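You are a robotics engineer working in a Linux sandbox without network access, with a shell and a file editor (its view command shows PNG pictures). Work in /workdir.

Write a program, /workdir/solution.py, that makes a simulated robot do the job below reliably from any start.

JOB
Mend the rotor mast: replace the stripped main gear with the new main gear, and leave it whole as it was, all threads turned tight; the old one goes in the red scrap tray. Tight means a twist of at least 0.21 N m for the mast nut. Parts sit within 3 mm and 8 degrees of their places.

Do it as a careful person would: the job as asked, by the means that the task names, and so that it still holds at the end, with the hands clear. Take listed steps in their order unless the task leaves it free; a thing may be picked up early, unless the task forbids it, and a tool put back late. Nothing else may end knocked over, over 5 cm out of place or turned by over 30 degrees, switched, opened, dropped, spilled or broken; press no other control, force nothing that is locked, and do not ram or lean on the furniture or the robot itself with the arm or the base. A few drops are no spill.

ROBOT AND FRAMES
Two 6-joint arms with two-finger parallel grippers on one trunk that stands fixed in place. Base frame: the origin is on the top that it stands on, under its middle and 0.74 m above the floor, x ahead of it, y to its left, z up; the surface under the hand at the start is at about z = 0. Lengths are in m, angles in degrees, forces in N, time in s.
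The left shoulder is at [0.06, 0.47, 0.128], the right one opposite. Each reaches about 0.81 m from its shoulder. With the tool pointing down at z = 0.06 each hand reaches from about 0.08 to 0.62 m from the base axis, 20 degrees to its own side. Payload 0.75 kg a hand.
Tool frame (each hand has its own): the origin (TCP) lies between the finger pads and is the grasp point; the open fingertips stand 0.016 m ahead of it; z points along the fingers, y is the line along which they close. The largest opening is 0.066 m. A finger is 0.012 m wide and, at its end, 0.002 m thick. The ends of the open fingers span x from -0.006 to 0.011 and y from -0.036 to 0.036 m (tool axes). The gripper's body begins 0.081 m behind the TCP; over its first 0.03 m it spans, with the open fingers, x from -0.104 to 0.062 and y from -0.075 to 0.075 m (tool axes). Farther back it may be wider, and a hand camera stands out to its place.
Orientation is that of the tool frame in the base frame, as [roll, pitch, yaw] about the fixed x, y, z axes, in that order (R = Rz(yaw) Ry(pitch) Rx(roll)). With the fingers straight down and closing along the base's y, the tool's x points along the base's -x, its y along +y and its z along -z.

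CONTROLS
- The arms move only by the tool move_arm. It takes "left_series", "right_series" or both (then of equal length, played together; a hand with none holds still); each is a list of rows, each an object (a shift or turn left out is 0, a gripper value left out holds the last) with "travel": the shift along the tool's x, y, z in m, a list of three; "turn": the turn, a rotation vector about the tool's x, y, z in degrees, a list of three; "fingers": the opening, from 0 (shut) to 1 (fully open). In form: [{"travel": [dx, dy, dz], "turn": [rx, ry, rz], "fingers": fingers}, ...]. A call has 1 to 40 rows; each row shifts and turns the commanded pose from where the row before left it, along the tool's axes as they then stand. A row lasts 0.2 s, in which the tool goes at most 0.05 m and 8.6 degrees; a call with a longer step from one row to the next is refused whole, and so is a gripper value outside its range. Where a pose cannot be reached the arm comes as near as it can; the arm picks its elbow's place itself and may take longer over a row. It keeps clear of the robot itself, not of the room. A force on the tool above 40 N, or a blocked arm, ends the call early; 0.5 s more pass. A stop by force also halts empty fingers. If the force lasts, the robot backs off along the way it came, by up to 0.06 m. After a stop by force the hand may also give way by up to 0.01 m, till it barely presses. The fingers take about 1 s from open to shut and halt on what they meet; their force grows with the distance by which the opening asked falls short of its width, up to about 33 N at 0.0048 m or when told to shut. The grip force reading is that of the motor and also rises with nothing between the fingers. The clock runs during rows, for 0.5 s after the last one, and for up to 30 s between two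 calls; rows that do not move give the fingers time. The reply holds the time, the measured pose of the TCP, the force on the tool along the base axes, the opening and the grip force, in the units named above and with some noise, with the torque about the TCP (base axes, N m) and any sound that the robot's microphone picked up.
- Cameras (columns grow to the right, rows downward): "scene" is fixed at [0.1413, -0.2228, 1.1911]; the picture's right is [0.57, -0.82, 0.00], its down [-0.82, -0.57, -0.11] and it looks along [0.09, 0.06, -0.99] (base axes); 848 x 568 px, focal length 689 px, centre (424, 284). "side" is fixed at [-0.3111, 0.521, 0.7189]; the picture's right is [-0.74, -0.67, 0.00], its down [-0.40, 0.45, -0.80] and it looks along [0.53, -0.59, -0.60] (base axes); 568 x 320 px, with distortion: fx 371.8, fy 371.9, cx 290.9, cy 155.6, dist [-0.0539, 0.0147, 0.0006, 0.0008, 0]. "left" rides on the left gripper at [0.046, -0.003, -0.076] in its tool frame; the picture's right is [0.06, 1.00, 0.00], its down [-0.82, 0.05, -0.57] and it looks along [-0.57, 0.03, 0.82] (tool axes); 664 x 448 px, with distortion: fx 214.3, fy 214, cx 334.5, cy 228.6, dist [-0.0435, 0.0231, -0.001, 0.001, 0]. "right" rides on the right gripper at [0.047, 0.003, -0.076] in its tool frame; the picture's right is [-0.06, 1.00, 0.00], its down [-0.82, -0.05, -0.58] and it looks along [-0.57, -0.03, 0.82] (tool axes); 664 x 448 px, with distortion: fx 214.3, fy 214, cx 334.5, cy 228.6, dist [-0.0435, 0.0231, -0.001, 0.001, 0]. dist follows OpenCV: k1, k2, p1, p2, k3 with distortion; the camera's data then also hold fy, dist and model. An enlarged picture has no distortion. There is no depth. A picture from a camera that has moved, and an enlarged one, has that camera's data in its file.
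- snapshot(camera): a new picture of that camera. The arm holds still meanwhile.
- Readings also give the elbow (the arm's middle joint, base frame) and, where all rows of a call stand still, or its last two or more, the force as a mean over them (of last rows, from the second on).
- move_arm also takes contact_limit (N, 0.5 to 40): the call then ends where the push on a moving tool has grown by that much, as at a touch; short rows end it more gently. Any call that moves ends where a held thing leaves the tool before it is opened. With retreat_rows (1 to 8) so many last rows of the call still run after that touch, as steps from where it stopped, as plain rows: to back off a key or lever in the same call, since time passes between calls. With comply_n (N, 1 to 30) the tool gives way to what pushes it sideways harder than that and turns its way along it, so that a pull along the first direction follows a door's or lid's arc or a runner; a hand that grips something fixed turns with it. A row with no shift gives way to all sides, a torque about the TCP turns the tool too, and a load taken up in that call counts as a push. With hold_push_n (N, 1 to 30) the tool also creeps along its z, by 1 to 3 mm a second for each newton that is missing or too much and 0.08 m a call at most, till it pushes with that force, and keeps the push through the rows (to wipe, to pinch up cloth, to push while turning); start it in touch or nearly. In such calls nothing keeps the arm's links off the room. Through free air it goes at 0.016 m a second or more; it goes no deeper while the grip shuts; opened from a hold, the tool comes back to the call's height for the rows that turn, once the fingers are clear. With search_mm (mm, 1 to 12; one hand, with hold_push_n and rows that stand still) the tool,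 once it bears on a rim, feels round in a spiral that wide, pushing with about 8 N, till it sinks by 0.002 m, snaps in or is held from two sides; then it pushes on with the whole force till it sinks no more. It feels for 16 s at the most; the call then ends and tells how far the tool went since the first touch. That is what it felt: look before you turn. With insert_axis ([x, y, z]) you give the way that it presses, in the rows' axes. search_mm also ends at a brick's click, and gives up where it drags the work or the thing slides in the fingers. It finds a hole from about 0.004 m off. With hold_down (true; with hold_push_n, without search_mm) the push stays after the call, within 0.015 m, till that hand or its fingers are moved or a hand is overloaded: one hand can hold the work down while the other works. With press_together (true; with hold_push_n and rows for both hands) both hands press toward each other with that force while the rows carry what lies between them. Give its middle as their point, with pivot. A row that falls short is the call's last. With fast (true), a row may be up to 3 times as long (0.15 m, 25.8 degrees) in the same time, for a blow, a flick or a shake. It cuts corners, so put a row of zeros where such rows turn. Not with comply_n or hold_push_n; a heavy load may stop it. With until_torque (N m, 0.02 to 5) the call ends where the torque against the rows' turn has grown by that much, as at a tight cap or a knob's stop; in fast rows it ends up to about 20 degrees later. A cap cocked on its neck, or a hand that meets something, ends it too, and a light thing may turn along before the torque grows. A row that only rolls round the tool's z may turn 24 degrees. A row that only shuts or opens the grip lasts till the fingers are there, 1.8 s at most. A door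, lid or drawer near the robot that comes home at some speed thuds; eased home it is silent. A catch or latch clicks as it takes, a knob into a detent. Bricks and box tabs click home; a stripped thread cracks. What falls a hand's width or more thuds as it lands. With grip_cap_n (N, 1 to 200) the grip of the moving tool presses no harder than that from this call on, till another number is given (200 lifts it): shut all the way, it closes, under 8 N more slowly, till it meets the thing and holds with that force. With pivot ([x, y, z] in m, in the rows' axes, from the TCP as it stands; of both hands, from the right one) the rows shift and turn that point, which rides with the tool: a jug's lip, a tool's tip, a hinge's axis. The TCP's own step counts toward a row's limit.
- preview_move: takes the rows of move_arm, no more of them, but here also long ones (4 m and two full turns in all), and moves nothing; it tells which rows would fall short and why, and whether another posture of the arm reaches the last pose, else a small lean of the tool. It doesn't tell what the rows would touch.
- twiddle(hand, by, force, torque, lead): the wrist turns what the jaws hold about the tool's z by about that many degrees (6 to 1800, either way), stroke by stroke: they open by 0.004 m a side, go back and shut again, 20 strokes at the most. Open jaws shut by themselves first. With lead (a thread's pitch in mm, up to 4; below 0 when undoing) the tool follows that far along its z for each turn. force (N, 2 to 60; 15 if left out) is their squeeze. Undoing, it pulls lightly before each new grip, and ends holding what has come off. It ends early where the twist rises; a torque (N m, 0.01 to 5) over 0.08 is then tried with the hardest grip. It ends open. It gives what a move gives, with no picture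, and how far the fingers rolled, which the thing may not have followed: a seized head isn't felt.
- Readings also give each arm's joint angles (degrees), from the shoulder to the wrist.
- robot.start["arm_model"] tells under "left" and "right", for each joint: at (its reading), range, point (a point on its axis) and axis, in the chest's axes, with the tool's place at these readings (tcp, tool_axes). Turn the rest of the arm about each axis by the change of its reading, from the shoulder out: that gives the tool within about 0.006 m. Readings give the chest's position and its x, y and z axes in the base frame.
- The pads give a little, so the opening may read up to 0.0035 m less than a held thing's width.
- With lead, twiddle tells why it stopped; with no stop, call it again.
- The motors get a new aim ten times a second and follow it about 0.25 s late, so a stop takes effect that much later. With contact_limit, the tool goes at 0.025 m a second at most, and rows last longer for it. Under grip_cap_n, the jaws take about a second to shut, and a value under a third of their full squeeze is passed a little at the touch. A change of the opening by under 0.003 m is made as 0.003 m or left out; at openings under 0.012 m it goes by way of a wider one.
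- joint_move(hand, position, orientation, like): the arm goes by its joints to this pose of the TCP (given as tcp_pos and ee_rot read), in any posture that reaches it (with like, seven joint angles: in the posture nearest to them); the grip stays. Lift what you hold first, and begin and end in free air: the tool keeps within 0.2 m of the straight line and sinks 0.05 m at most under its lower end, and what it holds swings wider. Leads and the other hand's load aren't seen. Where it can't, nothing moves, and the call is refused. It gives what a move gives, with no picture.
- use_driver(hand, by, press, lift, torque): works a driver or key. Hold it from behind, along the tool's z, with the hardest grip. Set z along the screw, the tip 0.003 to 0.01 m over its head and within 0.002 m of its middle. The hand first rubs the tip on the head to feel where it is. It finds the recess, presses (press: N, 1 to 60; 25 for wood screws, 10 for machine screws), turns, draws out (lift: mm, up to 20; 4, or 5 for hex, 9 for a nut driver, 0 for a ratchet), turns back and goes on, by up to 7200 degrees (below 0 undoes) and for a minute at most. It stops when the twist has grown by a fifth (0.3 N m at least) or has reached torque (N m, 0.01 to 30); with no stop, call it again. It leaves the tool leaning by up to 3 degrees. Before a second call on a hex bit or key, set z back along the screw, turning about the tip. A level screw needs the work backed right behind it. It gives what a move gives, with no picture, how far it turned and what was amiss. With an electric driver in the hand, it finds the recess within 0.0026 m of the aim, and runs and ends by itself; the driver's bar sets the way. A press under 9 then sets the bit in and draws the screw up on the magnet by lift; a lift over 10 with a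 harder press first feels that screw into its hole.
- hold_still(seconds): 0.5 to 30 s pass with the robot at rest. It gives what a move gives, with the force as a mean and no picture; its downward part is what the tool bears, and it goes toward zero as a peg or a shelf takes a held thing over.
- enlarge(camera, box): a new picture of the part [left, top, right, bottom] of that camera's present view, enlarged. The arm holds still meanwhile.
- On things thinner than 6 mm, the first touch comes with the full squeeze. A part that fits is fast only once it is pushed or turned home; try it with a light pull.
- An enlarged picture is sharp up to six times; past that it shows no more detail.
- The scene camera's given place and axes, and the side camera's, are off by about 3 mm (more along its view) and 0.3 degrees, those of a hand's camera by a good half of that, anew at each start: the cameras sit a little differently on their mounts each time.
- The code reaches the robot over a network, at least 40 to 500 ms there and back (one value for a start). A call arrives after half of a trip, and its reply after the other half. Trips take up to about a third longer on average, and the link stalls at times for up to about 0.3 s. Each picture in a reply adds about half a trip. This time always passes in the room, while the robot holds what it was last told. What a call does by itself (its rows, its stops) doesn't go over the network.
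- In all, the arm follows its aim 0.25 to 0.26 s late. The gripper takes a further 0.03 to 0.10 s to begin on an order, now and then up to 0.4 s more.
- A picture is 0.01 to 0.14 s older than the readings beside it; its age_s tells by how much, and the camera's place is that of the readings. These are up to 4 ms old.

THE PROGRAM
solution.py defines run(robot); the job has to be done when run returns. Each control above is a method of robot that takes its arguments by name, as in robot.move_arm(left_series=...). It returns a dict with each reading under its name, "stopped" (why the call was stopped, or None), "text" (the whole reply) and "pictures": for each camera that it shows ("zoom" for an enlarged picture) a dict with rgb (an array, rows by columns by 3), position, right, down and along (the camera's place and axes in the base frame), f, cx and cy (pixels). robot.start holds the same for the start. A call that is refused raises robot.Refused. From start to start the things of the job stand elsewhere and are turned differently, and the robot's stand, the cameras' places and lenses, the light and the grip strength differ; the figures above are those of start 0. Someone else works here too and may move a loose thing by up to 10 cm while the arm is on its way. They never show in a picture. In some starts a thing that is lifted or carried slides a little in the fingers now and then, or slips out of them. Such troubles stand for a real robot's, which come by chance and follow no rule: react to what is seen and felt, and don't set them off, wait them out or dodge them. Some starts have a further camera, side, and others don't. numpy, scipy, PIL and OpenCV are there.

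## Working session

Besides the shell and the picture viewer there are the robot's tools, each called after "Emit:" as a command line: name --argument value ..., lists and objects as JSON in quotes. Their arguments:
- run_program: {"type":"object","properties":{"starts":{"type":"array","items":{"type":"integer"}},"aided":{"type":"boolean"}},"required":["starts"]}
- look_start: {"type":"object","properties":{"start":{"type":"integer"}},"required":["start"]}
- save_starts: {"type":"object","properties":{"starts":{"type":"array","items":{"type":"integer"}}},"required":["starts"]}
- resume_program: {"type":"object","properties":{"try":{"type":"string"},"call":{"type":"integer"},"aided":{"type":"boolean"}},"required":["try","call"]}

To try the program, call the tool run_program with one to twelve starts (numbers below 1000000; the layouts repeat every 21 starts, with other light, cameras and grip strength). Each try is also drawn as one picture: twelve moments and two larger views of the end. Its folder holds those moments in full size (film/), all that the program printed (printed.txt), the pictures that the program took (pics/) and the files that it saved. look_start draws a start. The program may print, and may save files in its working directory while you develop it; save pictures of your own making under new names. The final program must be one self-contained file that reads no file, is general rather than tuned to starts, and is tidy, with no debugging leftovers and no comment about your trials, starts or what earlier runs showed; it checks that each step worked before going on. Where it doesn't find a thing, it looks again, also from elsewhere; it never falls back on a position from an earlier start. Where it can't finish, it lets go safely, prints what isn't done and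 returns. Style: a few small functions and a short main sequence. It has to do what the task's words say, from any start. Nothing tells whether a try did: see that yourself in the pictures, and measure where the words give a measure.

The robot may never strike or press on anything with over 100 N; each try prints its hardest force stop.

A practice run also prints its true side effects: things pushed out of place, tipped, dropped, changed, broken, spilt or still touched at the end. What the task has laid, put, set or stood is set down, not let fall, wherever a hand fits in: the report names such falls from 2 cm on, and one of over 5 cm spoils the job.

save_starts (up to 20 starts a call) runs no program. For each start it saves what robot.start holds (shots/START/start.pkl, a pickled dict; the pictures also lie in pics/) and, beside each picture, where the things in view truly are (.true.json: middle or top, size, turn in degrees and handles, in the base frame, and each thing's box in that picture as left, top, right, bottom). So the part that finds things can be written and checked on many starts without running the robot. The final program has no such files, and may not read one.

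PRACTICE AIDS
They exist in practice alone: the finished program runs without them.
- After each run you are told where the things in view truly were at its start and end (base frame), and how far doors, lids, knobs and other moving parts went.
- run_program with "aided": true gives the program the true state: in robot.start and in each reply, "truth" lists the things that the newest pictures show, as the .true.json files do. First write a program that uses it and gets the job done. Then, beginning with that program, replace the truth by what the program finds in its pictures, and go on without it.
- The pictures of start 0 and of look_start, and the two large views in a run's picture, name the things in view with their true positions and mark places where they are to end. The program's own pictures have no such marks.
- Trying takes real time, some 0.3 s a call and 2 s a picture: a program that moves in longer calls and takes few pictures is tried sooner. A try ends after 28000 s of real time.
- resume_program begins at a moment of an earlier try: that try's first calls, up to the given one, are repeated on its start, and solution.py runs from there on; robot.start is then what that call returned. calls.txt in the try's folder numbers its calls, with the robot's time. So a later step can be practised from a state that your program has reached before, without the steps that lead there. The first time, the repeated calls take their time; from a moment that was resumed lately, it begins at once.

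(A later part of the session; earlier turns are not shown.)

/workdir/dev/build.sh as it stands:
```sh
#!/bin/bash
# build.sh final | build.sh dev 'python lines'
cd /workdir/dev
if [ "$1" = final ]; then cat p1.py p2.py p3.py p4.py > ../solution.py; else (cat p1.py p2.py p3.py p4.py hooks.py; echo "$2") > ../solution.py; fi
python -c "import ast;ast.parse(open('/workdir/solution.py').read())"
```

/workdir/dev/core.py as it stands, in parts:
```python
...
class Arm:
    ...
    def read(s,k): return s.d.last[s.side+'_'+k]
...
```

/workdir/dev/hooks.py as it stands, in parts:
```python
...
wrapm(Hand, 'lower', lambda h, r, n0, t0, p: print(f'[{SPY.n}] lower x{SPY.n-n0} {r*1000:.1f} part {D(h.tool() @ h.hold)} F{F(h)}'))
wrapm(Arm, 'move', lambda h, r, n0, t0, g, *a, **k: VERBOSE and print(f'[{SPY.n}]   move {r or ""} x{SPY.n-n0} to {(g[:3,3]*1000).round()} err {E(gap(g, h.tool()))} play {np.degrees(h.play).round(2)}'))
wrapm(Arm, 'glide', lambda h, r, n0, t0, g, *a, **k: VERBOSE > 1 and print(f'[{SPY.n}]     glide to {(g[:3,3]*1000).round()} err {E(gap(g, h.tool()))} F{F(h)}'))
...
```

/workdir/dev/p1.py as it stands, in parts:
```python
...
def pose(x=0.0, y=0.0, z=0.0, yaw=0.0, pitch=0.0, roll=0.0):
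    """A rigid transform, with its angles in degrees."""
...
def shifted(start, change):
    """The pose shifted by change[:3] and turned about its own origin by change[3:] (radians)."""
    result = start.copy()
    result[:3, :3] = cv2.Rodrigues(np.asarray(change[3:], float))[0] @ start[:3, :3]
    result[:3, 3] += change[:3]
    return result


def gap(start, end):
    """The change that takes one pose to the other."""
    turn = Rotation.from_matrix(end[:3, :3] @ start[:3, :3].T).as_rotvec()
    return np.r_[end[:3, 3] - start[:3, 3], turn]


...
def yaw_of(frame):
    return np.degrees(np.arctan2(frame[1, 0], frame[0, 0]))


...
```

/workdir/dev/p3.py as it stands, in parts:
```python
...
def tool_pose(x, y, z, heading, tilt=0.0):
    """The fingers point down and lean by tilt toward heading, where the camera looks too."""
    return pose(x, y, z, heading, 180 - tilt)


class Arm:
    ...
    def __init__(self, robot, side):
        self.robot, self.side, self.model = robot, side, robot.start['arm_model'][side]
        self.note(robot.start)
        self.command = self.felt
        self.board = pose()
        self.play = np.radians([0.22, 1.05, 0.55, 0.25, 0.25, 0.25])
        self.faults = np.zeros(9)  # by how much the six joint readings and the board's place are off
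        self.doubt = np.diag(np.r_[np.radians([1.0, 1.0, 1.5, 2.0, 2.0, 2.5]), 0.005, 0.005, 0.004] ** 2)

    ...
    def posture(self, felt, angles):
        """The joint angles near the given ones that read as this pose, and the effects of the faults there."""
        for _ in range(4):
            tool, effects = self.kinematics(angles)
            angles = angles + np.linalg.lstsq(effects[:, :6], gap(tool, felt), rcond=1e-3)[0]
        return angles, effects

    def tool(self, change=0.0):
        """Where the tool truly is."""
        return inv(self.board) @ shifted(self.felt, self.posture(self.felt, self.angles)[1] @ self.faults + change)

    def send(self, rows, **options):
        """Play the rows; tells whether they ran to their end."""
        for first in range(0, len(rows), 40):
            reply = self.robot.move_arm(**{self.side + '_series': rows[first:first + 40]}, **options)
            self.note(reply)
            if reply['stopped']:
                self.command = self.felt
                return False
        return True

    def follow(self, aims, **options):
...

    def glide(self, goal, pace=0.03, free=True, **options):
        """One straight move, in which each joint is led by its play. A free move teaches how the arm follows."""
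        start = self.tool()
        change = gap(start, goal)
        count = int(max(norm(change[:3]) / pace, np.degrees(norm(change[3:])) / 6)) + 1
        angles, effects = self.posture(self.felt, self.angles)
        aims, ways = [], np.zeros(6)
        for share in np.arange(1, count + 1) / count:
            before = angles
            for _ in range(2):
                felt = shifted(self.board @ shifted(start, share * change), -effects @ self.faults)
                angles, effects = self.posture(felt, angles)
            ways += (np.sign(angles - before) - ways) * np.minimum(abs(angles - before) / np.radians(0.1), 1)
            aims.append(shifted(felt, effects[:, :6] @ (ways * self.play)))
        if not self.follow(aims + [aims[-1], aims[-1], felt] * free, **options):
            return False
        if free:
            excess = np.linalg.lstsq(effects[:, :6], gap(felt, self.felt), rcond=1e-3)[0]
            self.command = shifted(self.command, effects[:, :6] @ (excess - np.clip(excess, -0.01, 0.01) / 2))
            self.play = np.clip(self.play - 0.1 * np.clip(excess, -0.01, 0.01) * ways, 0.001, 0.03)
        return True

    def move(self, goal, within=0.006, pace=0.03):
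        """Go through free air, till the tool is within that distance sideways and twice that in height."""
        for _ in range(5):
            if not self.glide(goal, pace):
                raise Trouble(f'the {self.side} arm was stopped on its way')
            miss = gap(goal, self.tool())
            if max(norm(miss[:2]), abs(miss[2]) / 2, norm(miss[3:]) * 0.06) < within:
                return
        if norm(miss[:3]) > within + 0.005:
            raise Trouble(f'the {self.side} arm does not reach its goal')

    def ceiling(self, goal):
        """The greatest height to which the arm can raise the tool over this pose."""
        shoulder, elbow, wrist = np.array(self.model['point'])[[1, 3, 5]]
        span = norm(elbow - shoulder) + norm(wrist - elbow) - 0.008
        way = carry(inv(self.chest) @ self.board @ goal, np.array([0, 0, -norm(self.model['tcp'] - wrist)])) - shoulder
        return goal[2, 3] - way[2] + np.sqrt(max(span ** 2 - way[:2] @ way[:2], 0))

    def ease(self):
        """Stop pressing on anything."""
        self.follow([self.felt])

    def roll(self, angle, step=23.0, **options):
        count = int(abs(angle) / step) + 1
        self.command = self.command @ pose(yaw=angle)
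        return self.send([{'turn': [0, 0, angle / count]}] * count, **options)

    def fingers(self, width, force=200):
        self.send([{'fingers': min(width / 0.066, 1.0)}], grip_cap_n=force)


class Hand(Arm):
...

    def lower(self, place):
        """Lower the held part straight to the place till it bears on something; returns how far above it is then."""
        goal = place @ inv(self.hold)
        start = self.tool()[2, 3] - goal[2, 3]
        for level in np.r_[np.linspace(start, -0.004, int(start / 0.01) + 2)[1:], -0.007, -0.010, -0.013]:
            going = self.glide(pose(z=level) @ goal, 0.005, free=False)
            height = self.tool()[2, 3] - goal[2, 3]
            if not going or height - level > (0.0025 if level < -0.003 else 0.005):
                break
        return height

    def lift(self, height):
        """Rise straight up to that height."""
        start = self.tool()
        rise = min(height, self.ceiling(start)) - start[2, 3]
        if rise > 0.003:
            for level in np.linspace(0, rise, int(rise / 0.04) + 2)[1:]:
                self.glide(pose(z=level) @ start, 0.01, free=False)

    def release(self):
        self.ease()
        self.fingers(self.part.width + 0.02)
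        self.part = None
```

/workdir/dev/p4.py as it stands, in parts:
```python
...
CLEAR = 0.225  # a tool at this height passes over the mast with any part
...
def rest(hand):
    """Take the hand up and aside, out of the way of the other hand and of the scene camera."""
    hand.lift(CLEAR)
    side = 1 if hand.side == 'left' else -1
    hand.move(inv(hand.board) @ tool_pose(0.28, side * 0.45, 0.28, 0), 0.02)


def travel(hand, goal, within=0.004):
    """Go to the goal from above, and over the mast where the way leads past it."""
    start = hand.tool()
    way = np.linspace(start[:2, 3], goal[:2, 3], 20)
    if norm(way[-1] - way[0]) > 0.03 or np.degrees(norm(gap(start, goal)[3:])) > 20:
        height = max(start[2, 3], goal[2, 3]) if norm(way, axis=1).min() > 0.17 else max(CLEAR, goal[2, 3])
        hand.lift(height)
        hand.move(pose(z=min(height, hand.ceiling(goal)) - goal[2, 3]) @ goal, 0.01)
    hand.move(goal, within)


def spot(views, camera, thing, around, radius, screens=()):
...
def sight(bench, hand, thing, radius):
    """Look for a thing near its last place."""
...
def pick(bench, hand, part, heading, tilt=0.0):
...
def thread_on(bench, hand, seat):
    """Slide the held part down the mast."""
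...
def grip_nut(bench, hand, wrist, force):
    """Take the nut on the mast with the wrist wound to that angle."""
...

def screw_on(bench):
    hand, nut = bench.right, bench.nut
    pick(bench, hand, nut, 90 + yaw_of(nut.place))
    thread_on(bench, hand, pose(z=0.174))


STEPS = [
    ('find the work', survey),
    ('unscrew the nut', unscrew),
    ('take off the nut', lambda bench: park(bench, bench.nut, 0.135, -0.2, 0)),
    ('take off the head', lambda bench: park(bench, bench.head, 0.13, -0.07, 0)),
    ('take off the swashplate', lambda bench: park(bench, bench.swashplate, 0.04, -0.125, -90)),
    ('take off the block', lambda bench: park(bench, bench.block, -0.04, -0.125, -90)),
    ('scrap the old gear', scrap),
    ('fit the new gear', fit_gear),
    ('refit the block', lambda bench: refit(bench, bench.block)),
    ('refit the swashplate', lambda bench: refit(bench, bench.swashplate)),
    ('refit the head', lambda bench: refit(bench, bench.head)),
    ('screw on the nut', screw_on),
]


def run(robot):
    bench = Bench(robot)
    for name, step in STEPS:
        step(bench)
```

View /workdir/runs/018_start1/film.png

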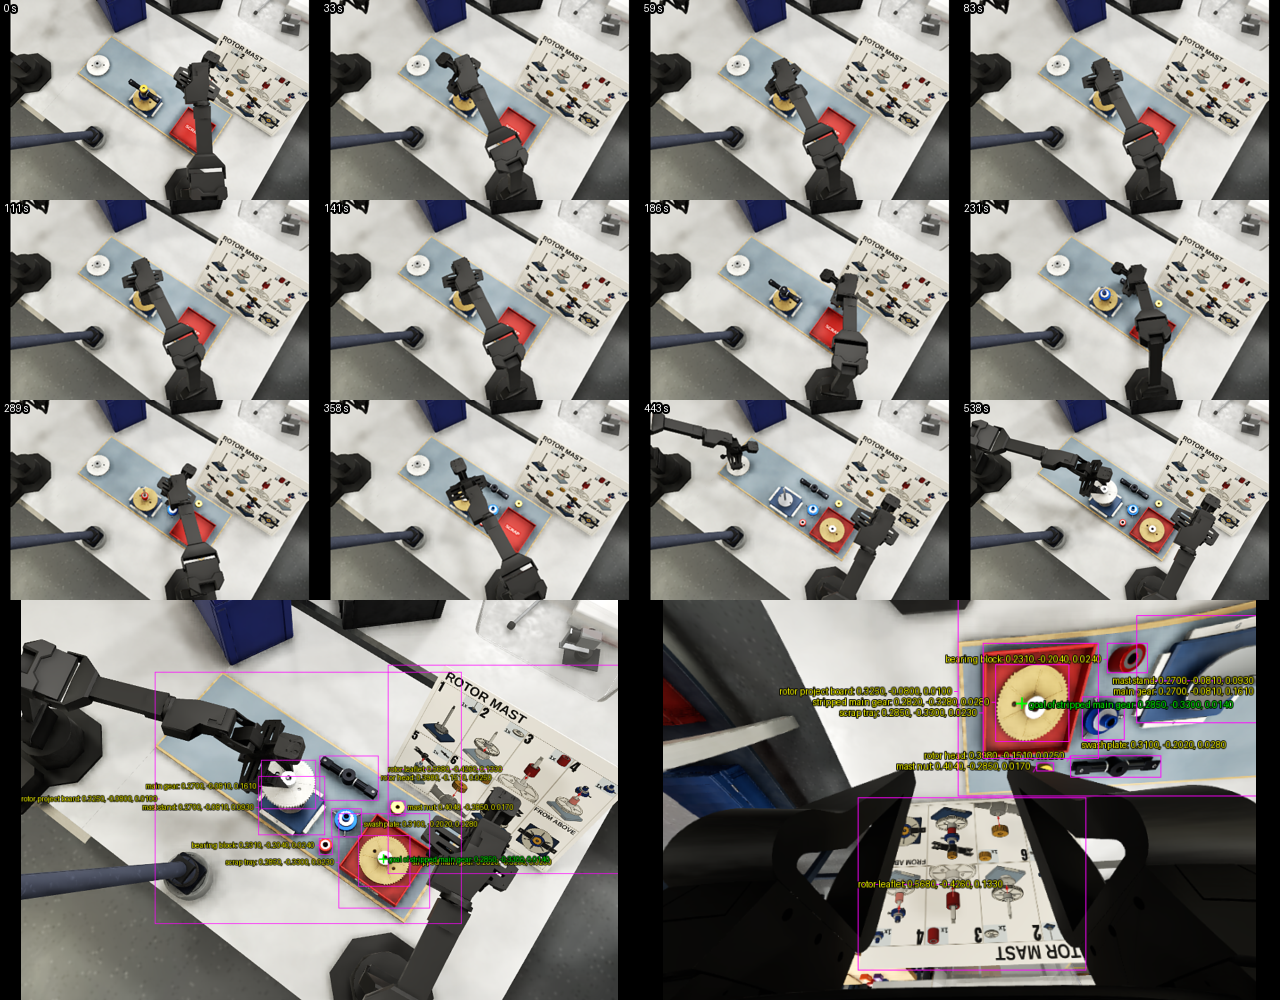

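```bash
cd /workdir/dev; python - <<'E'
import re
s=open('p3.py').read()
s=s.replace("""        self.command = self.felt
        self.board = pose()
        self.play = np.radians([0.22, 1.05, 0.55, 0.25, 0.25, 0.25])
""","""        self.command = self.led(self.felt)
        self.board = pose()
""")
s=s.replace("""    def send(self, rows, **options):""","""    def led(self, felt, ways=0.0):
        \"\"\"The command that brings the arm to this reading against its sag, and against the friction of
        joints that are heading these ways. Both grow at the shoulder as the arm stretches.\"\"\"
        effects = self.posture(felt, self.angles)[1][:, :6]
        lever = abs(effects[2, 1])
        play, sag = np.array([0.2, 0.55 + lever, 0.42, 0.18, 0.18, 0.18]), np.array([0, -3 * lever, 0, 0, 0, 0])
        return shifted(felt, effects @ np.radians(ways * play + sag))

    def send(self, rows, **options):""")
s=s.replace("""                self.command = self.felt
                return False""","""                self.command = self.led(self.felt)
                return False""")
a=s.index("    def glide("); b=s.index("    def move(")
s=s[:a]+'''    def glide(self, goal, pace=0.03, free=True, **options):
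        """One straight move. A free one ends relaxed, and its miss corrects the idea of the command."""
        start = self.tool()
        change = gap(start, goal)
        count = int(max(norm(change[:3]) / pace, np.degrees(norm(change[3:])) / 6)) + 1
        angles, effects = self.posture(self.felt, self.angles)
        aims, ways = [], np.zeros(6)
        for share in np.arange(1, count + 1) / count:
            before = angles
            for _ in range(2):
                felt = shifted(self.board @ shifted(start, share * change), -effects @ self.faults)
                angles, effects = self.posture(felt, angles)
            ways += (np.sign(angles - before) - ways) * np.minimum(abs(angles - before) / np.radians(0.1), 1)
            aims.append(shifted(felt, self.lead(effects, ways)))
        if not self.follow(aims + aims[-1:] + [aims[-1], shifted(felt, self.lead(effects))] * free, **options):
            return False
        if free:
            excess = np.linalg.lstsq(effects[:, :6], gap(felt, self.felt), rcond=1e-3)[0]
            self.command = shifted(self.command, effects[:, :6] @ (excess - 0.65 * np.clip(excess, -0.007, 0.007)))
        return True

'''+s[b:]
a=s.index("    def led("); b=s.index("    def send(")
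s=s[:a]+'''    @staticmethod
    def lead(effects, ways=0.0):
        """How far the command has to lie beyond the tool, against the arm's sag and against the friction of
        joints that are heading these ways. Both grow at the shoulder as the arm stretches."""
        lever = abs(effects[2, 1])
        play, sag = np.array([0.2, 0.55 + lever, 0.42, 0.18, 0.18, 0.18]), np.array([0, -3 * lever, 0, 0, 0, 0])
        return effects[:, :6] @ np.radians(ways * play + sag)

    def relaxed(self):
        """The command under which the tool stays where it is and presses on nothing."""
        return shifted(self.felt, self.lead(self.posture(self.felt, self.angles)[1]))

'''+s[b:]
s=s.replace("self.led(self.felt)","self.relaxed()")
s=s.replace('''    def ease(self):
        """Stop pressing on anything."""
        self.follow([self.felt])

''','')
s=s.replace("        self.ease()\n","        self.follow([self.relaxed()])\n")
a=s.index("    def lower("); b=s.index("    def lift(")
s=s[:a]+'''    def lower(self, place):
        """Lower the held part straight to the place till it bears on something; returns how far above it is then."""
        goal = place @ inv(self.hold)
        start = self.tool()[2, 3] - goal[2, 3]
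        levels = np.linspace(start - 0.014, 0.006, int(start / 0.025) + 1) if start > 0.022 else []
        for level in [*levels, -0.006]:
            going = self.glide(pose(z=level) @ goal, 0.004 if level < 0 else 0.007, free=False)
            height = self.tool()[2, 3] - goal[2, 3]
            if not going or height - level > 0.006:
                break
        return height

'''+s[b:]
open('p3.py','w').write(s)

s=open('p4.py').read()
s=s.replace("""        hand.lift(height)
        hand.move(pose(z=min(height, hand.ceiling(goal)) - goal[2, 3]) @ goal, 0.01)
""","""        hand.lift(height)
        rise = min(height, hand.ceiling(goal)) - goal[2, 3]
        if rise > 0.01:
            hand.move(pose(z=rise) @ goal, 0.01)
""")
a=s.index("def screw_on("); b=s.index("STEPS = [")
s=s[:a]+'''def screw_on(bench):
    hand, nut = bench.right, bench.nut
    pick(bench, hand, nut, 90 + yaw_of(nut.place))
    travel(hand, tool_pose(0, 0, CLEAR, 90))
    hand.roll(-165 - np.degrees(hand.angles[5]))
    thread_on(bench, hand, pose(z=0.174, yaw=yaw_of(hand.tool() @ hand.hold)))
    hand.roll(330)
    hand.release()
    bench.stack.append(nut)


def tighten(bench):
    hand, nut = bench.right, bench.nut
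    for stroke in range(9):
        grip_nut(bench, hand, -165, 200)
        if not hand.roll(330, 12, until_torque=0.1):
            break
    for step in range(16):
        if hand.twist > 0.33:
            break
        if np.degrees(hand.angles[5]) > 160:
            grip_nut(bench, hand, -100, 200)
        hand.roll(5)
    hand.fingers(0.046)
    hand.lift(CLEAR)
    sight(bench, hand, nut, 0.004)
    sight(bench, hand, bench.head, 0.004)
    rest(hand)


'''+s[b:]
s=s.replace("""    ('screw on the nut', screw_on),
""","""    ('screw on the nut', screw_on),
    ('tighten the nut', tighten),
""")
open('p4.py','w').write(s)
s=open('hooks.py').read()
s=s.replace(" play {np.degrees(h.play).round(2)}","")
open('hooks.py','w').write(s)
E
sed -n '/def glide/,/def move/p' p3.py | head -5; ./build.sh dev 'LAST=99; VERBOSE=1'
```

```text
    def glide(self, goal, pace=0.03, free=True, **options):
        """One straight move. A free one ends relaxed, and its miss corrects the idea of the command."""
        start = self.tool()
        change = gap(start, goal)
        count = int(max(norm(change[:3]) / pace, np.degrees(norm(change[3:])) / 6)) + 1
```

Emit:
run_program --starts '[1,0,4,7,9,15]' --aided true

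```text
start 1: the program ran to its end; ended at 919 s after 497 calls; force stops 0; side effects: none; picture: runs/021_start1/film.png
truly, at the start (base frame, m): main gear middle [0.284, 0.22, 0.024], turned 128.0 degrees; bearing block middle [0.27, -0.08, 0.088], turned -90.0 degrees; swashplate middle [0.266, -0.08, 0.12], turned -90.0 degrees; rotor head middle [0.27, -0.08, 0.152], turned -90.0 degrees; mast nut middle [0.27, -0.08, 0.174], turned -90.0 degrees; stripped main gear middle [0.27, -0.08, 0.06], turned -90.0 degrees; red scrap tray inside top [0.285, -0.33, 0.014], turned -90.0 degrees; blue tool box lid middle [0.623, 0.355, 0.27], turned to -0.0 degrees (shut 0.0, open 100.0); scrap tray middle [0.285, -0.33, 0.023], turned -90.0 degrees; blue tool box middle [0.631, 0.352, 0.115], turned 65.0 degrees; mast stand middle [0.27, -0.08, 0.093], turned -90.0 degrees; rotor project board middle [0.325, -0.08, 0.01], turned -90.0 degrees; rotor leaflet middle [0.568, -0.426, 0.133], turned -90.0 degrees
truly, at the end (base frame, m): main gear middle [0.27, -0.081, 0.06], turned 89.0 degrees; bearing block middle [0.27, -0.08, 0.088], turned -90.0 degrees; swashplate middle [0.266, -0.081, 0.12], turned -91.0 degrees; rotor head middle [0.27, -0.081, 0.152], turned -91.0 degrees; mast nut middle [0.27, -0.081, 0.174], turned -101.0 degrees; stripped main gear middle [0.289, -0.328, 0.028], turned -98.0 degrees; red scrap tray inside top [0.285, -0.33, 0.014], turned -90.0 degrees; scrap tray middle [0.285, -0.33, 0.023], turned -90.0 degrees; rotor leaflet middle [0.568, -0.426, 0.133], turned -90.0 degrees; blue tool box lid middle [0.623, 0.355, 0.27], turned to -0.0 degrees (shut 0.0, open 100.0); blue tool box middle [0.631, 0.352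, 0.115], turned 65.0 degrees; mast stand middle [0.27, -0.081, 0.093], turned -90.0 degrees
truly, parts that move: blue tool box lid turns from 0 (shut) to 100 (open) degrees: -0 at the start, -0 to -0 on the way, -0 at the end

start 0: the program ran to its end; ended at 303 s after 170 calls; force stops 0; side effects: none; picture: runs/021_start0/film.png
truly, at the start (base frame, m): main gear middle [0.272, 0.258, 0.024], turned -121.0 degrees; bearing block middle [0.27, -0.08, 0.088], turned -90.0 degrees; swashplate middle [0.266, -0.08, 0.12], turned -90.0 degrees; rotor head middle [0.27, -0.08, 0.152], turned -90.0 degrees; mast nut middle [0.27, -0.08, 0.174], turned -90.0 degrees; stripped main gear middle [0.27, -0.08, 0.06], turned -90.0 degrees; red scrap tray inside top [0.285, -0.33, 0.014], turned -90.0 degrees; mast stand middle [0.27, -0.08, 0.093], turned -90.0 degrees; scrap tray middle [0.285, -0.33, 0.023], turned -90.0 degrees; rotor project board middle [0.325, -0.08, 0.01], turned -90.0 degrees; rotor leaflet middle [0.575, -0.415, 0.133], turned -92.0 degrees; blue tool box lid middle [0.623, 0.355, 0.27], turned to -0.0 degrees (shut 0.0, open 100.0)
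truly, at the end (base frame, m): main gear middle [0.272, 0.258, 0.024], turned -121.0 degrees; bearing block middle [0.27, -0.081, 0.088], turned -97.0 degrees; swashplate middle [0.311, -0.203, 0.028], turned -180.0 degrees; rotor head middle [0.4, -0.15, 0.025], turned -90.0 degrees; mast nut middle [0.403, -0.279, 0.017], turned 57.0 degrees; stripped main gear middle [0.27, -0.08, 0.06], turned -90.0 degrees; red scrap tray inside top [0.285, -0.33, 0.014], turned -90.0 degrees; mast stand middle [0.27, -0.08, 0.093], turned -90.0 degrees; rotor project board middle [0.325, -0.08, 0.01], turned -90.0 degrees; scrap tray middle [0.285, -0.33, 0.023], turned -90.0 degrees; blue tool box lid middle [0.623, 0.355, 0.27], turned to -0.0 degrees (shut 0.0, open 100.0); wing project board middle [0.137, -0.1, -0.116], turned -90.0 degrees; blue tool box middle [0.63, 0.352, 0.115], turned 65.0 degrees; top strip middle [-0.035, -0.1, -0.103], turned 0.0 degrees
truly, parts that move: blue tool box lid turns from 0 (shut) to 100 (open) degrees: -0 at the start, -0 to -0 on the way, -0 at the end
FAILED Trouble('the bearing block is not between the fingers') at call 170

start 4: the program ran to its end; ended at 788 s after 507 calls; force stops 0; side effects: none; picture: runs/021_start4/film.png
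truly, at the start (base frame, m): main gear middle [0.248, 0.151, 0.024], turned -162.0 degrees; swashplate middle [0.266, -0.08, 0.12], turned -90.0 degrees; rotor head middle [0.27, -0.08, 0.152], turned -90.0 degrees; mast nut middle [0.27, -0.08, 0.174], turned -90.0 degrees; stripped main gear middle [0.27, -0.08, 0.06], turned -90.0 degrees; red scrap tray inside top [0.285, -0.33, 0.014], turned -90.0 degrees; blue tool box lid middle [0.623, 0.355, 0.27], turned to -0.0 degrees (shut 0.0, open 100.0); scrap tray middle [0.285, -0.33, 0.023], turned -90.0 degrees; mast stand middle [0.27, -0.08, 0.093], turned -90.0 degrees; blue tool box middle [0.63, 0.352, 0.115], turned 65.0 degrees; rotor project board middle [0.325, -0.08, 0.01], turned -90.0 degrees; blue tool box latch middle [0.748, 0.392, 0.237], turned to -0.0 degrees (shut 0.0, open 80.0); rotor leaflet middle [0.579, -0.397, 0.133], turned -87.0 degrees
truly, at the end (base frame, m): main gear middle [0.27, -0.081, 0.06], turned -91.0 degrees; bearing block middle [0.27, -0.08, 0.088], turned -90.0 degrees; swashplate middle [0.266, -0.081, 0.12], turned -91.0 degrees; rotor head middle [0.27, -0.081, 0.152], turned -91.0 degrees; mast nut middle [0.27, -0.08, 0.174], turned -95.0 degrees; stripped main gear middle [0.287, -0.328, 0.028], turned -99.0 degrees; red scrap tray inside top [0.285, -0.33, 0.014], turned -90.0 degrees; scrap tray middle [0.285, -0.33, 0.023], turned -90.0 degrees; rotor leaflet middle [0.579, -0.397, 0.133], turned -87.0 degrees; blue tool box lid middle [0.623, 0.355, 0.27], turned to -0.0 degrees (shut 0.0, open 100.0); blue tool box middle [0.63, 0.352, 0.115], turned 65.0 degrees; mast stand middle [0.27, -0.08, 0.093], turned -90.0 degrees
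truly, parts that move: blue tool box lid turns from 0 (shut) to 100 (open) degrees: -0 at the start, -0 to -0 on the way, -0 at the end; blue tool box latch turns from 0 (shut) to 80 (open) degrees: -0 at the start, -0 to -0 on the way, -0 at the end

start 7: the program ran to its end; ended at 776 s after 490 calls; force stops 0; side effects: none; picture: runs/021_start7/film.png
truly, at the start (base frame, m): main gear middle [0.188, 0.172, 0.023], turned 89.0 degrees; bearing block middle [0.27, -0.08, 0.088], turned -90.0 degrees; swashplate middle [0.266, -0.08, 0.12], turned -90.0 degrees; rotor head middle [0.27, -0.08, 0.152], turned -90.0 degrees; mast nut middle [0.27, -0.08, 0.174], turned -90.0 degrees; stripped main gear middle [0.27, -0.08, 0.06], turned -90.0 degrees; red scrap tray inside top [0.285, -0.33, 0.014], turned -90.0 degrees; blue tool box lid middle [0.623, 0.355, 0.27], turned to -0.0 degrees (shut 0.0, open 100.0); mast stand middle [0.27, -0.08, 0.093], turned -90.0 degrees; scrap tray middle [0.285, -0.33, 0.023], turned -90.0 degrees; blue tool box middle [0.63, 0.352, 0.115], turned 65.0 degrees; rotor project board middle [0.325, -0.08, 0.01], turned -90.0 degrees; rotor leaflet middle [0.597, -0.406, 0.133], turned -92.0 degrees
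truly, at the end (base frame, m): main gear middle [0.27, -0.081, 0.06], turned 89.0 degrees; bearing block middle [0.27, -0.081, 0.088], turned -91.0 degrees; swashplate middle [0.266, -0.081, 0.12], turned -91.0 degrees; rotor head middle [0.27, -0.081, 0.152], turned -91.0 degrees; mast nut middle [0.27, -0.08, 0.174], turned -106.0 degrees; stripped main gear middle [0.286, -0.33, 0.028], turned -99.0 degrees; red scrap tray inside top [0.285, -0.33, 0.014], turned -90.0 degrees; scrap tray middle [0.285, -0.33, 0.023], turned -90.0 degrees; blue tool box lid middle [0.623, 0.355, 0.27], turned to -0.0 degrees (shut 0.0, open 100.0); rotor leaflet middle [0.597, -0.406, 0.133], turned -92.0 degrees; blue tool box middle [0.63, 0.352, 0.115], turned 65.0 degrees; mast stand middle [0.27, -0.08, 0.093], turned -90.0 degrees
truly, parts that move: blue tool box lid turns from 0 (shut) to 100 (open) degrees: -0 at the start, -0 to -0 on the way, -0 at the end

start 9: the program ran to its end; ended at 516 s after 312 calls; force stops 0; side effects: none; picture: runs/021_start9/film.png
truly, at the start (base frame, m): main gear middle [0.253, 0.191, 0.024], turned -146.0 degrees; bearing block middle [0.27, -0.08, 0.088], turned -90.0 degrees; swashplate middle [0.266, -0.08, 0.12], turned -90.0 degrees; rotor head middle [0.27, -0.08, 0.152], turned -90.0 degrees; mast nut middle [0.27, -0.08, 0.174], turned -90.0 degrees; stripped main gear middle [0.27, -0.08, 0.06], turned -90.0 degrees; red scrap tray inside top [0.285, -0.33, 0.014], turned -90.0 degrees; blue tool box lid middle [0.623, 0.355, 0.27], turned to -0.0 degrees (shut 0.0, open 100.0); scrap tray middle [0.285, -0.33, 0.023], turned -90.0 degrees; blue tool box middle [0.631, 0.352, 0.115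], turned 65.0 degrees; mast stand middle [0.27, -0.08, 0.093], turned -90.0 degrees; rotor project board middle [0.325, -0.08, 0.01], turned -90.0 degrees; rotor leaflet middle [0.591, -0.388, 0.133], turned -86.0 degrees
truly, at the end (base frame, m): main gear middle [0.27, -0.081, 0.06], turned -91.0 degrees; bearing block middle [0.231, -0.204, 0.024], turned 166.0 degrees; swashplate middle [0.31, -0.201, 0.028], turned -180.0 degrees; rotor head middle [0.401, -0.149, 0.025], turned -90.0 degrees; mast nut middle [0.404, -0.282, 0.017], turned 58.0 degrees; stripped main gear middle [0.286, -0.327, 0.028], turned -99.0 degrees; red scrap tray inside top [0.285, -0.33, 0.014], turned -90.0 degrees; mast stand middle [0.27, -0.08, 0.093], turned -90.0 degrees; scrap tray middle [0.285, -0.33, 0.023], turned -90.0 degrees; rotor project board middle [0.325, -0.08, 0.01], turned -90.0 degrees; wing project board middle [0.137, -0.1, -0.116], turned -90.0 degrees; top strip middle [-0.035, -0.1, -0.103], turned 0.0 degrees; blue tool box lid middle [0.623, 0.355, 0.27], turned to -0.0 degrees (shut 0.0, open 100.0); quad project board middle [0.137, -0.1, -0.232], turned -90.0 degrees; rotor leaflet middle [0.591, -0.388, 0.133], turned -86.0 degrees; blue tool box middle [0.631, 0.352, 0.115], turned 65.0 degrees
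truly, parts that move: blue tool box lid turns from 0 (shut) to 100 (open) degrees: -0 at the start, -0 to -0 on the way, -0 at the end
FAILED Trouble('the bearing block is not between the fingers') at call 312

start 15: the program ran to its end; ended at 431 s after 283 calls; force stops 0; side effects: rotor gear is still touched; rotor gear does not stay where it was left; picture: runs/021_start15/film.png
truly, at the start (base frame, m): main gear middle [0.321, 0.178, 0.024], turned 168.0 degrees; bearing block middle [0.27, -0.03, 0.088], turned -90.0 degrees; swashplate middle [0.266, -0.03, 0.12], turned -90.0 degrees; rotor head middle [0.27, -0.03, 0.152], turned -90.0 degrees; mast nut middle [0.27, -0.03, 0.174], turned -90.0 degrees; stripped main gear middle [0.27, -0.03, 0.06], turned -90.0 degrees; red scrap tray inside top [0.285, -0.28, 0.014], turned -90.0 degrees; blue tool box lid middle [0.623, 0.405, 0.27], turned to -0.0 degrees (shut 0.0, open 100.0); mast stand middle [0.27, -0.03, 0.093], turned -90.0 degrees; blue tool box middle [0.631, 0.402, 0.115], turned 65.0 degrees; rotor project board middle [0.325, -0.03, 0.01], turned -90.0 degrees; scrap tray middle [0.285, -0.28, 0.023], turned -90.0 degrees
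truly, at the end (base frame, m): main gear middle [0.271, -0.033, 0.177], turned 96.0 degrees; bearing block middle [0.23, -0.154, 0.024], turned -180.0 degrees; swashplate middle [0.309, -0.151, 0.028], turned -178.0 degrees; rotor head middle [0.399, -0.101, 0.025], turned -90.0 degrees; mast nut middle [0.405, -0.23, 0.017], turned 56.0 degrees; stripped main gear middle [0.286, -0.276, 0.028], turned -98.0 degrees; red scrap tray inside top [0.285, -0.28, 0.014], turned -90.0 degrees; mast stand middle [0.27, -0.03, 0.093], turned -90.0 degrees; rotor project board middle [0.325, -0.03, 0.01], turned -90.0 degrees; scrap tray middle [0.285, -0.28, 0.023], turned -90.0 degrees; wing project board middle [0.137, -0.05, -0.116], turned -90.0 degrees; rotor leaflet middle [0.567, -0.391, 0.133], turned -90.0 degrees; top strip middle [-0.035, -0.05, -0.103], turned 0.0 degrees
truly, parts that move: blue tool box lid turns from 0 (shut) to 100 (open) degrees: -0 at the start, -0 to -0 on the way, -0 at the end
FAILED Trouble('the new gear does not go down the mast') at call 283
```

```bash
cd /workdir; sed -n '/refit the block/,$p' runs/021_start1/log.txt | grep -v '  move' | cut -c1-190
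```

```text
==== refit the block
[307] look True s0.70 shift [-1.   1.4  0.7] [0.4 0.1 0.1] at [ -35. -124.  119.]
[307] spot bearing block True c0.94 s0.87 [ -39.5 -124.3   10. ] y-90.0 l0.1 |est-true [0.5 0.7 0. ] ty-90.0 tt0
[309] look True s0.61 shift [ 0.5  0.  -0. ] [ 0.  -0.  -0.1] at [ -33. -122.   70.]
[309] spot bearing block True c0.93 s0.86 [ -39.7 -124.5   10. ] y-90.0 l0.1 |est-true [0.3 0.5 0. ] ty-90.0 tt0
[316] hold  bearing block s0.91 w0.0286 d [ 0.7 -0.2 -0.4] [-0.2  0.1  0. ] part [ -40.5 -125.7   61.8] y-90.1 l0.6 |est-true [-0.4 -0.6 -0.2] ty-90.0 tt0
[322] look True s0.62 shift [-0.6 -0.8  0.3] [-0.2  0.   0.1] at [ -3.   2. 227.]
[323] hold  bearing block s0.80 w0.0286 d [-0.   0.   0.3] [-0.   0.3 -0. ] part [ -2.4  -1.8 199.6] y0.2 l0.9 |est-true [ 0.6 -0.6  0.6] ty1.0 tt1
[330] lower x6 0.3 part [ 0.2  0.2 74.3] y-0.0 l0.3 F[-2.0, -2.1, 19.1]
[334] look True s0.69 shift [-0.2  0.1  0.1] [-0.1 -0.   0.1] at [  0.   4. 131.]
[334] gauge bearing block True s0.82 [ 0.3  0.1 74. ] y0.0 l0.1 |est-true [0.4 0.1 0. ] ty0.0 tt0
==== step 9 at call 337 (765 s, cpu 56) {'move_arm': (257, 591, 1415), 'snapshot': (52, 78, 0), 'enlarge': (28, 39, 0)}
==== refit the swashplate
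[341] look True s0.62 shift [0.1 0.8 0.3] [ 0.1 -0.1  0.1] at [  44. -124.  129.]
[341] spot swashplate True c0.89 s0.83 [  40.  -126.     9.9] y-89.8 l0.1 |est-true [ 0.   0.  -0.1] ty-90.0 tt0
[343] look True s0.53 shift [ 0.3 -0.1  0.1] [ 0. -0. -0.] at [  44. -125.   78.]
[343] spot swashplate True c0.83 s0.77 [  40.  -125.4    9.9] y-89.9 l0.2 |est-true [-0.   0.5 -0.1] ty-90.0 tt0
[350] hold  swashplate s0.72 w0.018 d [-0.8 -0.3 -0.6] [-0.   0.1 -0.3] part [  39.5 -126.2   50.7] y-89.8 l0.3 |est-true [-0.4 -0.2  0.6] ty-90.0 tt0
[356] look True s0.66 shift [-0.5 -0.4 -0.2] [-0.2  0.1 -0. ] at [ -0.   2. 236.]
[357] hold  swashplate s0.74 w0.018 d [-0.   0.1  0.1] [-0.1 -0.  -0. ] part [ -0.2   0.1 198.4] y-0.2 l0.4 |est-true [-0.2  0.3  0.4] ty0.0 tt0
[364] lower x5 1.0 part [  0.    0.7 103. ] y-0.1 l0.5 F[0.1, 0.1, 16.8]
[368] look True s0.57 shift [0.4 0.  0. ] [-0. -0. -0.] at [  0.   1. 171.]
[368] gauge swashplate True s0.76 [  0.4  -0.3 101.8] y0.3 l0.1 |est-true [ 0.4  0.7 -0.2] ty0.0 tt0
==== step 10 at call 370 (842 s, cpu 62) {'move_arm': (283, 652, 1555), 'snapshot': (57, 85, 0), 'enlarge': (30, 42, 0)}
==== refit the head
[374] look True s0.83 shift [ 0.5 -0.3  0.5] [ 0.  -0.1 -0.1] at [131. -65. 112.]
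[374] spot rotor head True c0.65 s0.73 [130.6 -69.4   9.9] y-0.0 l0.3 |est-true [-0.4 -0.4 -0.6] ty0.0 tt0
[376] look True s0.94 shift [-0.1 -0.2  0.1] [ 0.   0.  -0.1] at [131. -65.  62.]
[376] spot rotor head True c0.63 s0.71 [130.6 -69.5   9.8] y-0.0 l0.2 |est-true [-0.4 -0.4 -0.7] ty0.0 tt0
[383] hold  rotor head s0.70 w0.0311 d [-1.  -0.2  0.4] [-0.  -0.   0.1] part [129.4 -70.4  65.6] y-0.3 l1.0 |est-true [-0.4 -0.2 -0.9] ty0.0 tt1
[389] look True s0.73 shift [-0.6  0.6 -0.5] [0.  0.1 0.2] at [ -1.   3. 216.]
[390] hold  rotor head s0.69 w0.0311 d [ 0.2 -0.  -0.2] [-0.2  0.2  0. ] part [ -0.5   0.6 195.8] y0.2 l0.8 |est-true [ 0.6 -0.2  0.3] ty0.0 tt0
[395] lower x3 0.4 part [  0.1   0.4 138.4] y-0.0 l0.3 F[0.9, 1.4, 13.8]
[399] look True s0.54 shift [-0.2  0.   0.1] [-0.1 -0.1  0. ] at [ -0.   1. 191.]
[399] gauge rotor head True s0.78 [ -0.1  -0.6 137.2] y0.0 l0.1 |est-true [-0.1  0.4 -1.3] ty0.0 tt0
==== step 11 at call 400 (912 s, cpu 68) {'move_arm': (306, 707, 1662), 'snapshot': (62, 92, 0), 'enlarge': (32, 45, 0)}
==== screw on the nut
[404] look True s0.78 shift [ 0.5 -0.1  0.6] [ 0.1 -0.1 -0.2] at [ 136. -199.  112.]
[405] spot mast nut True c0.92 s0.80 [ 133.3 -203.2    9.9] y0.0 l0.0 |est-true [ 0.3  0.8 -0.1] ty151.0 tt0
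[407] look True s0.85 shift [ 0.1 -0.2  0.3] [ 0.  -0.  -0.1] at [ 132. -204.   61.]
[408] spot mast nut True c0.92 s0.77 [ 133.1 -203.     9.9] y0.0 l0.1 |est-true [ 0.1  1.  -0.1] ty151.0 tt0
[415] hold  mast nut s0.81 w0.031 d [ 0.3 -0.3  0.8] [-0.3 -0.2 -0. ] part [ 132.7 -202.7   68.3] y0.1 l0.6 |est-true [-0.2  0.3 -0.7] ty152.0 tt1
[421] roll (np.float64(-138.2),) True q6 -164.1 tw -0.02 at [  1.4  -0.4 226.9] w0.031 F[2.2, 3.2, 2.0]
[423] look True s0.66 shift [-0.1  0.7 -0.6] [-0.1 -0.1  0.2] at [  1.   1. 218.]
[424] hold  mast nut s0.81 w0.031 d [ 0.2  0.  -0.3] [ 0.1  0.3 -0. ] part [  0.8   2.1 197.8] y137.6 l0.2 |est-true [-0.3  0.1  0.8] ty-71.0 tt0
[428] lower x1 0.9 part [ -0.4   0.7 174.9] y137.5 l0.8 F[1.2, 4.5, 11.6]
[429] roll (330,) True q6 165.3 tw -0.05 at [ -0.3  -0.4 193.8] w0.031 F[0.6, 3.2, 5.3]
==== step 12 at call 431 (993 s, cpu 71) {'move_arm': (329, 772, 1786), 'snapshot': (66, 98, 0), 'enlarge': (36, 52, 0)}
==== tighten the nut
[433] roll (np.float64(-330.4),) True q6 -164.5 tw 0.02 at [ -0.3  -0.5 194.3] w0.0461 F[-2.6, -3.2, -2.2]
[434] look True s0.59 shift [ 0.1 -0.1 -0.3] [-0.1 -0.1  0.3] at [ -0.  -1. 194.]
[435] gauge mast nut True s0.82 [ -0.6   0.2 173.4] y137.4 l0.0 |est-true [-0.6  0.2  0.4] ty-42.0 tt0
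[438] roll (330, 12) True q6 164.9 tw -0.05 at [ -0.3  -0.7 193.4] w0.0304 F[-1.7, -0.7, 0.3]
[440] roll (np.float64(-330.6),) True q6 -164.0 tw -0.0 at [ -0.8  -0.3 194.5] w0.0455 F[-1.7, -3.8, -2.9]
[441] look True s0.60 shift [-0.2  0.4 -0.1] [0. 0. 0.] at [ -1.   0. 194.]
[442] gauge mast nut True s0.81 [ -0.7   0.2 172.1] y137.4 l0.0 |est-true [-0.7  0.2  0.1] ty-12.0 tt0
[446] roll (330, 12) True q6 165.4 tw -0.05 at [ -0.7  -0.  190.3] w0.031 F[-0.8, -0.2, -0.3]
[448] roll (np.float64(-330.8),) True q6 -163.8 tw -0.0 at [ -1.1  -0.2 190.8] w0.0459 F[-1.4, -3.3, -2.1]
[449] look True s0.61 shift [ 0.2  0.1 -0.2] [-0.   0.   0.1] at [ -1.  -0. 191.]
[450] gauge mast nut True s0.82 [ -0.8   0.3 170.8] y137.4 l0.1 |est-true [-0.8  1.3 -0.2] ty19.0 tt0
[453] roll (330, 12) True q6 166.1 tw -0.05 at [ -0.2   0.6 190.1] w0.0304 F[0.5, 0.1, -0.5]
[455] roll (np.float64(-331.5),) True q6 -164.4 tw 0.04 at [ -0.4   0.5 190.3] w0.0455 F[0.1, 0.0, -0.2]
[456] look True s0.60 shift [ 0.2 -0.2 -0.2] [-0.1  0.  -0.2] at [ -0.   0. 190.]
[457] gauge mast nut True s0.82 [ -0.6   0.3 169.8] y137.4 l0.1 |est-true [-0.6  1.3 -0.2] ty49.0 tt0
[460] roll (330, 12) True q6 165.2 tw -0.06 at [ -0.1   0.2 188.7] w0.0308 F[-0.1, -0.2, 0.4]
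[462] roll (np.float64(-331.0),) True q6 -164.1 tw 0.04 at [ -0.9   0.3 188.9] w0.0457 F[-0.3, -0.4, -1.6]
[463] look True s0.60 shift [-0.   0.2  0. ] [ 0.  -0.   0.2] at [ -1.   1. 189.]
[464] gauge mast nut True s0.78 [ -0.8   0.4 168.5] y137.4 l0.1 |est-true [-0.8  1.5  0.5] ty80.0 tt0
[467] roll (330, 12) True q6 165.7 tw -0.0 at [ -0.4   0.1 186.6] w0.0304 F[1.8, 5.6, 1.1]
[469] roll (np.float64(-331.1),) True q6 -164.3 tw -0.01 at [ -1.2  -0.5 187. ] w0.0464 F[1.1, 1.7, -0.2]
[470] look True s0.60 shift [-0.1  0.3 -0. ] [ 0.   0.1 -0. ] at [ -1.  -0. 187.]
[471] gauge mast nut True s0.78 [ -1.    0.5 167.5] y137.4 l0.0 |est-true [-1.   1.5  0.5] ty111.0 tt0
[475] !! stopped in row 9 (right hand): the torque grew by the amount asked; the commanded pose is now the measured one stopped in row 9 (right hand): the torque grew by the amount asked; th
[475] roll (330, 12) False q6 -72.9 tw 0.13 at [ -1.    1.3 185.9] w0.0308 F[2.4, 5.2, -0.3]
[476] roll (5,) True q6 -69.5 tw -0.18 at [ -0.9   1.3 185.9] w0.0308 F[2.8, 1.8, 1.2]
[477] roll (5,) True q6 -64.8 tw -0.23 at [ -0.9   1.3 185.9] w0.0308 F[1.5, 2.4, 0.4]
[478] roll (5,) True q6 -60.1 tw -0.26 at [ -0.9   1.3 185.9] w0.0308 F[0.8, 0.7, 0.5]
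[479] roll (5,) True q6 -54.9 tw -0.22 at [ -0.8   1.3 185.9] w0.0306 F[0.6, -0.5, 1.4]
[480] roll (5,) True q6 -49.8 tw -0.21 at [ -0.7   1.2 185.9] w0.0301 F[0.3, -2.2, 0.3]
[481] roll (5,) True q6 -45.4 tw -0.31 at [ -0.7   1.2 185.9] w0.0299 F[0.3, -1.2, 0.1]
[482] roll (5,) True q6 -40.6 tw -0.4 at [ -0.6   1.2 185.9] w0.0299 F[0.2, 0.4, 0.1]
[483] roll (5,) True q6 -35.9 tw -0.45 at [ -0.5   0.9 185.9] w0.0299 F[-0.4, -1.6, -0.5]
[484] roll (5,) True q6 -31.2 tw -0.53 at [ -0.3   0.5 185.8] w0.0301 F[0.0, -1.6, 0.6]
[485] roll (5,) True q6 -26.5 tw -0.62 at [ -0.3   0.7 185.8] w0.0301 F[3.6, 1.8, 6.7]
[486] roll (5,) True q6 -20.7 tw -0.45 at [ -0.4   0.3 185.8] w0.0304 F[0.2, -3.2, 0.2]
[487] roll (5,) True q6 -15.4 tw -0.32 at [ -0.3   1.3 185.9] w0.0306 F[3.8, 4.0, 5.1]
[488] roll (5,) True q6 -10.1 tw -0.25 at [ -0.2   0.7 185.8] w0.0304 F[-0.3, -1.4, 0.0]
[489] roll (5,) True q6 -4.7 tw -0.19 at [ -0.2   0.8 185.8] w0.0301 F[3.1, 1.9, 0.8]
[490] roll (5,) True q6 -0.4 tw -0.4 at [ -0.2   0.8 185.8] w0.0299 F[1.5, -0.1, 1.1]
[491] roll (5,) True q6 3.5 tw -0.61 at [ -0.2   0.5 185.7] w0.0302 F[0.3, -0.2, -0.1]
[494] look True s0.65 shift [-0.5  0.   0. ] [ 0.   0.1 -0.1] at [ -1.  -0. 223.]
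[495] gauge mast nut True s0.81 [ -0.5   0.4 167. ] y137.4 l0.0 |est-true [-0.5  1.4 -0. ] ty-11.0 tt0
[496] look True s0.66 shift [ 0.3 -0.2  0.2] [ 0.1  0.  -0.2] at [ -1.  -0. 223.]
[496] gauge rotor head True s0.74 [  0.1   0.3 136.2] y-0.5 l0.1 |est-true [ 0.1  1.4 -1.3] ty-1.0 tt0
==== step 13 at call 497 (1225 s, cpu 76) {'move_arm': (380, 979, 2126), 'snapshot': (74, 109, 0), 'enlarge': (43, 61, 0)}
```

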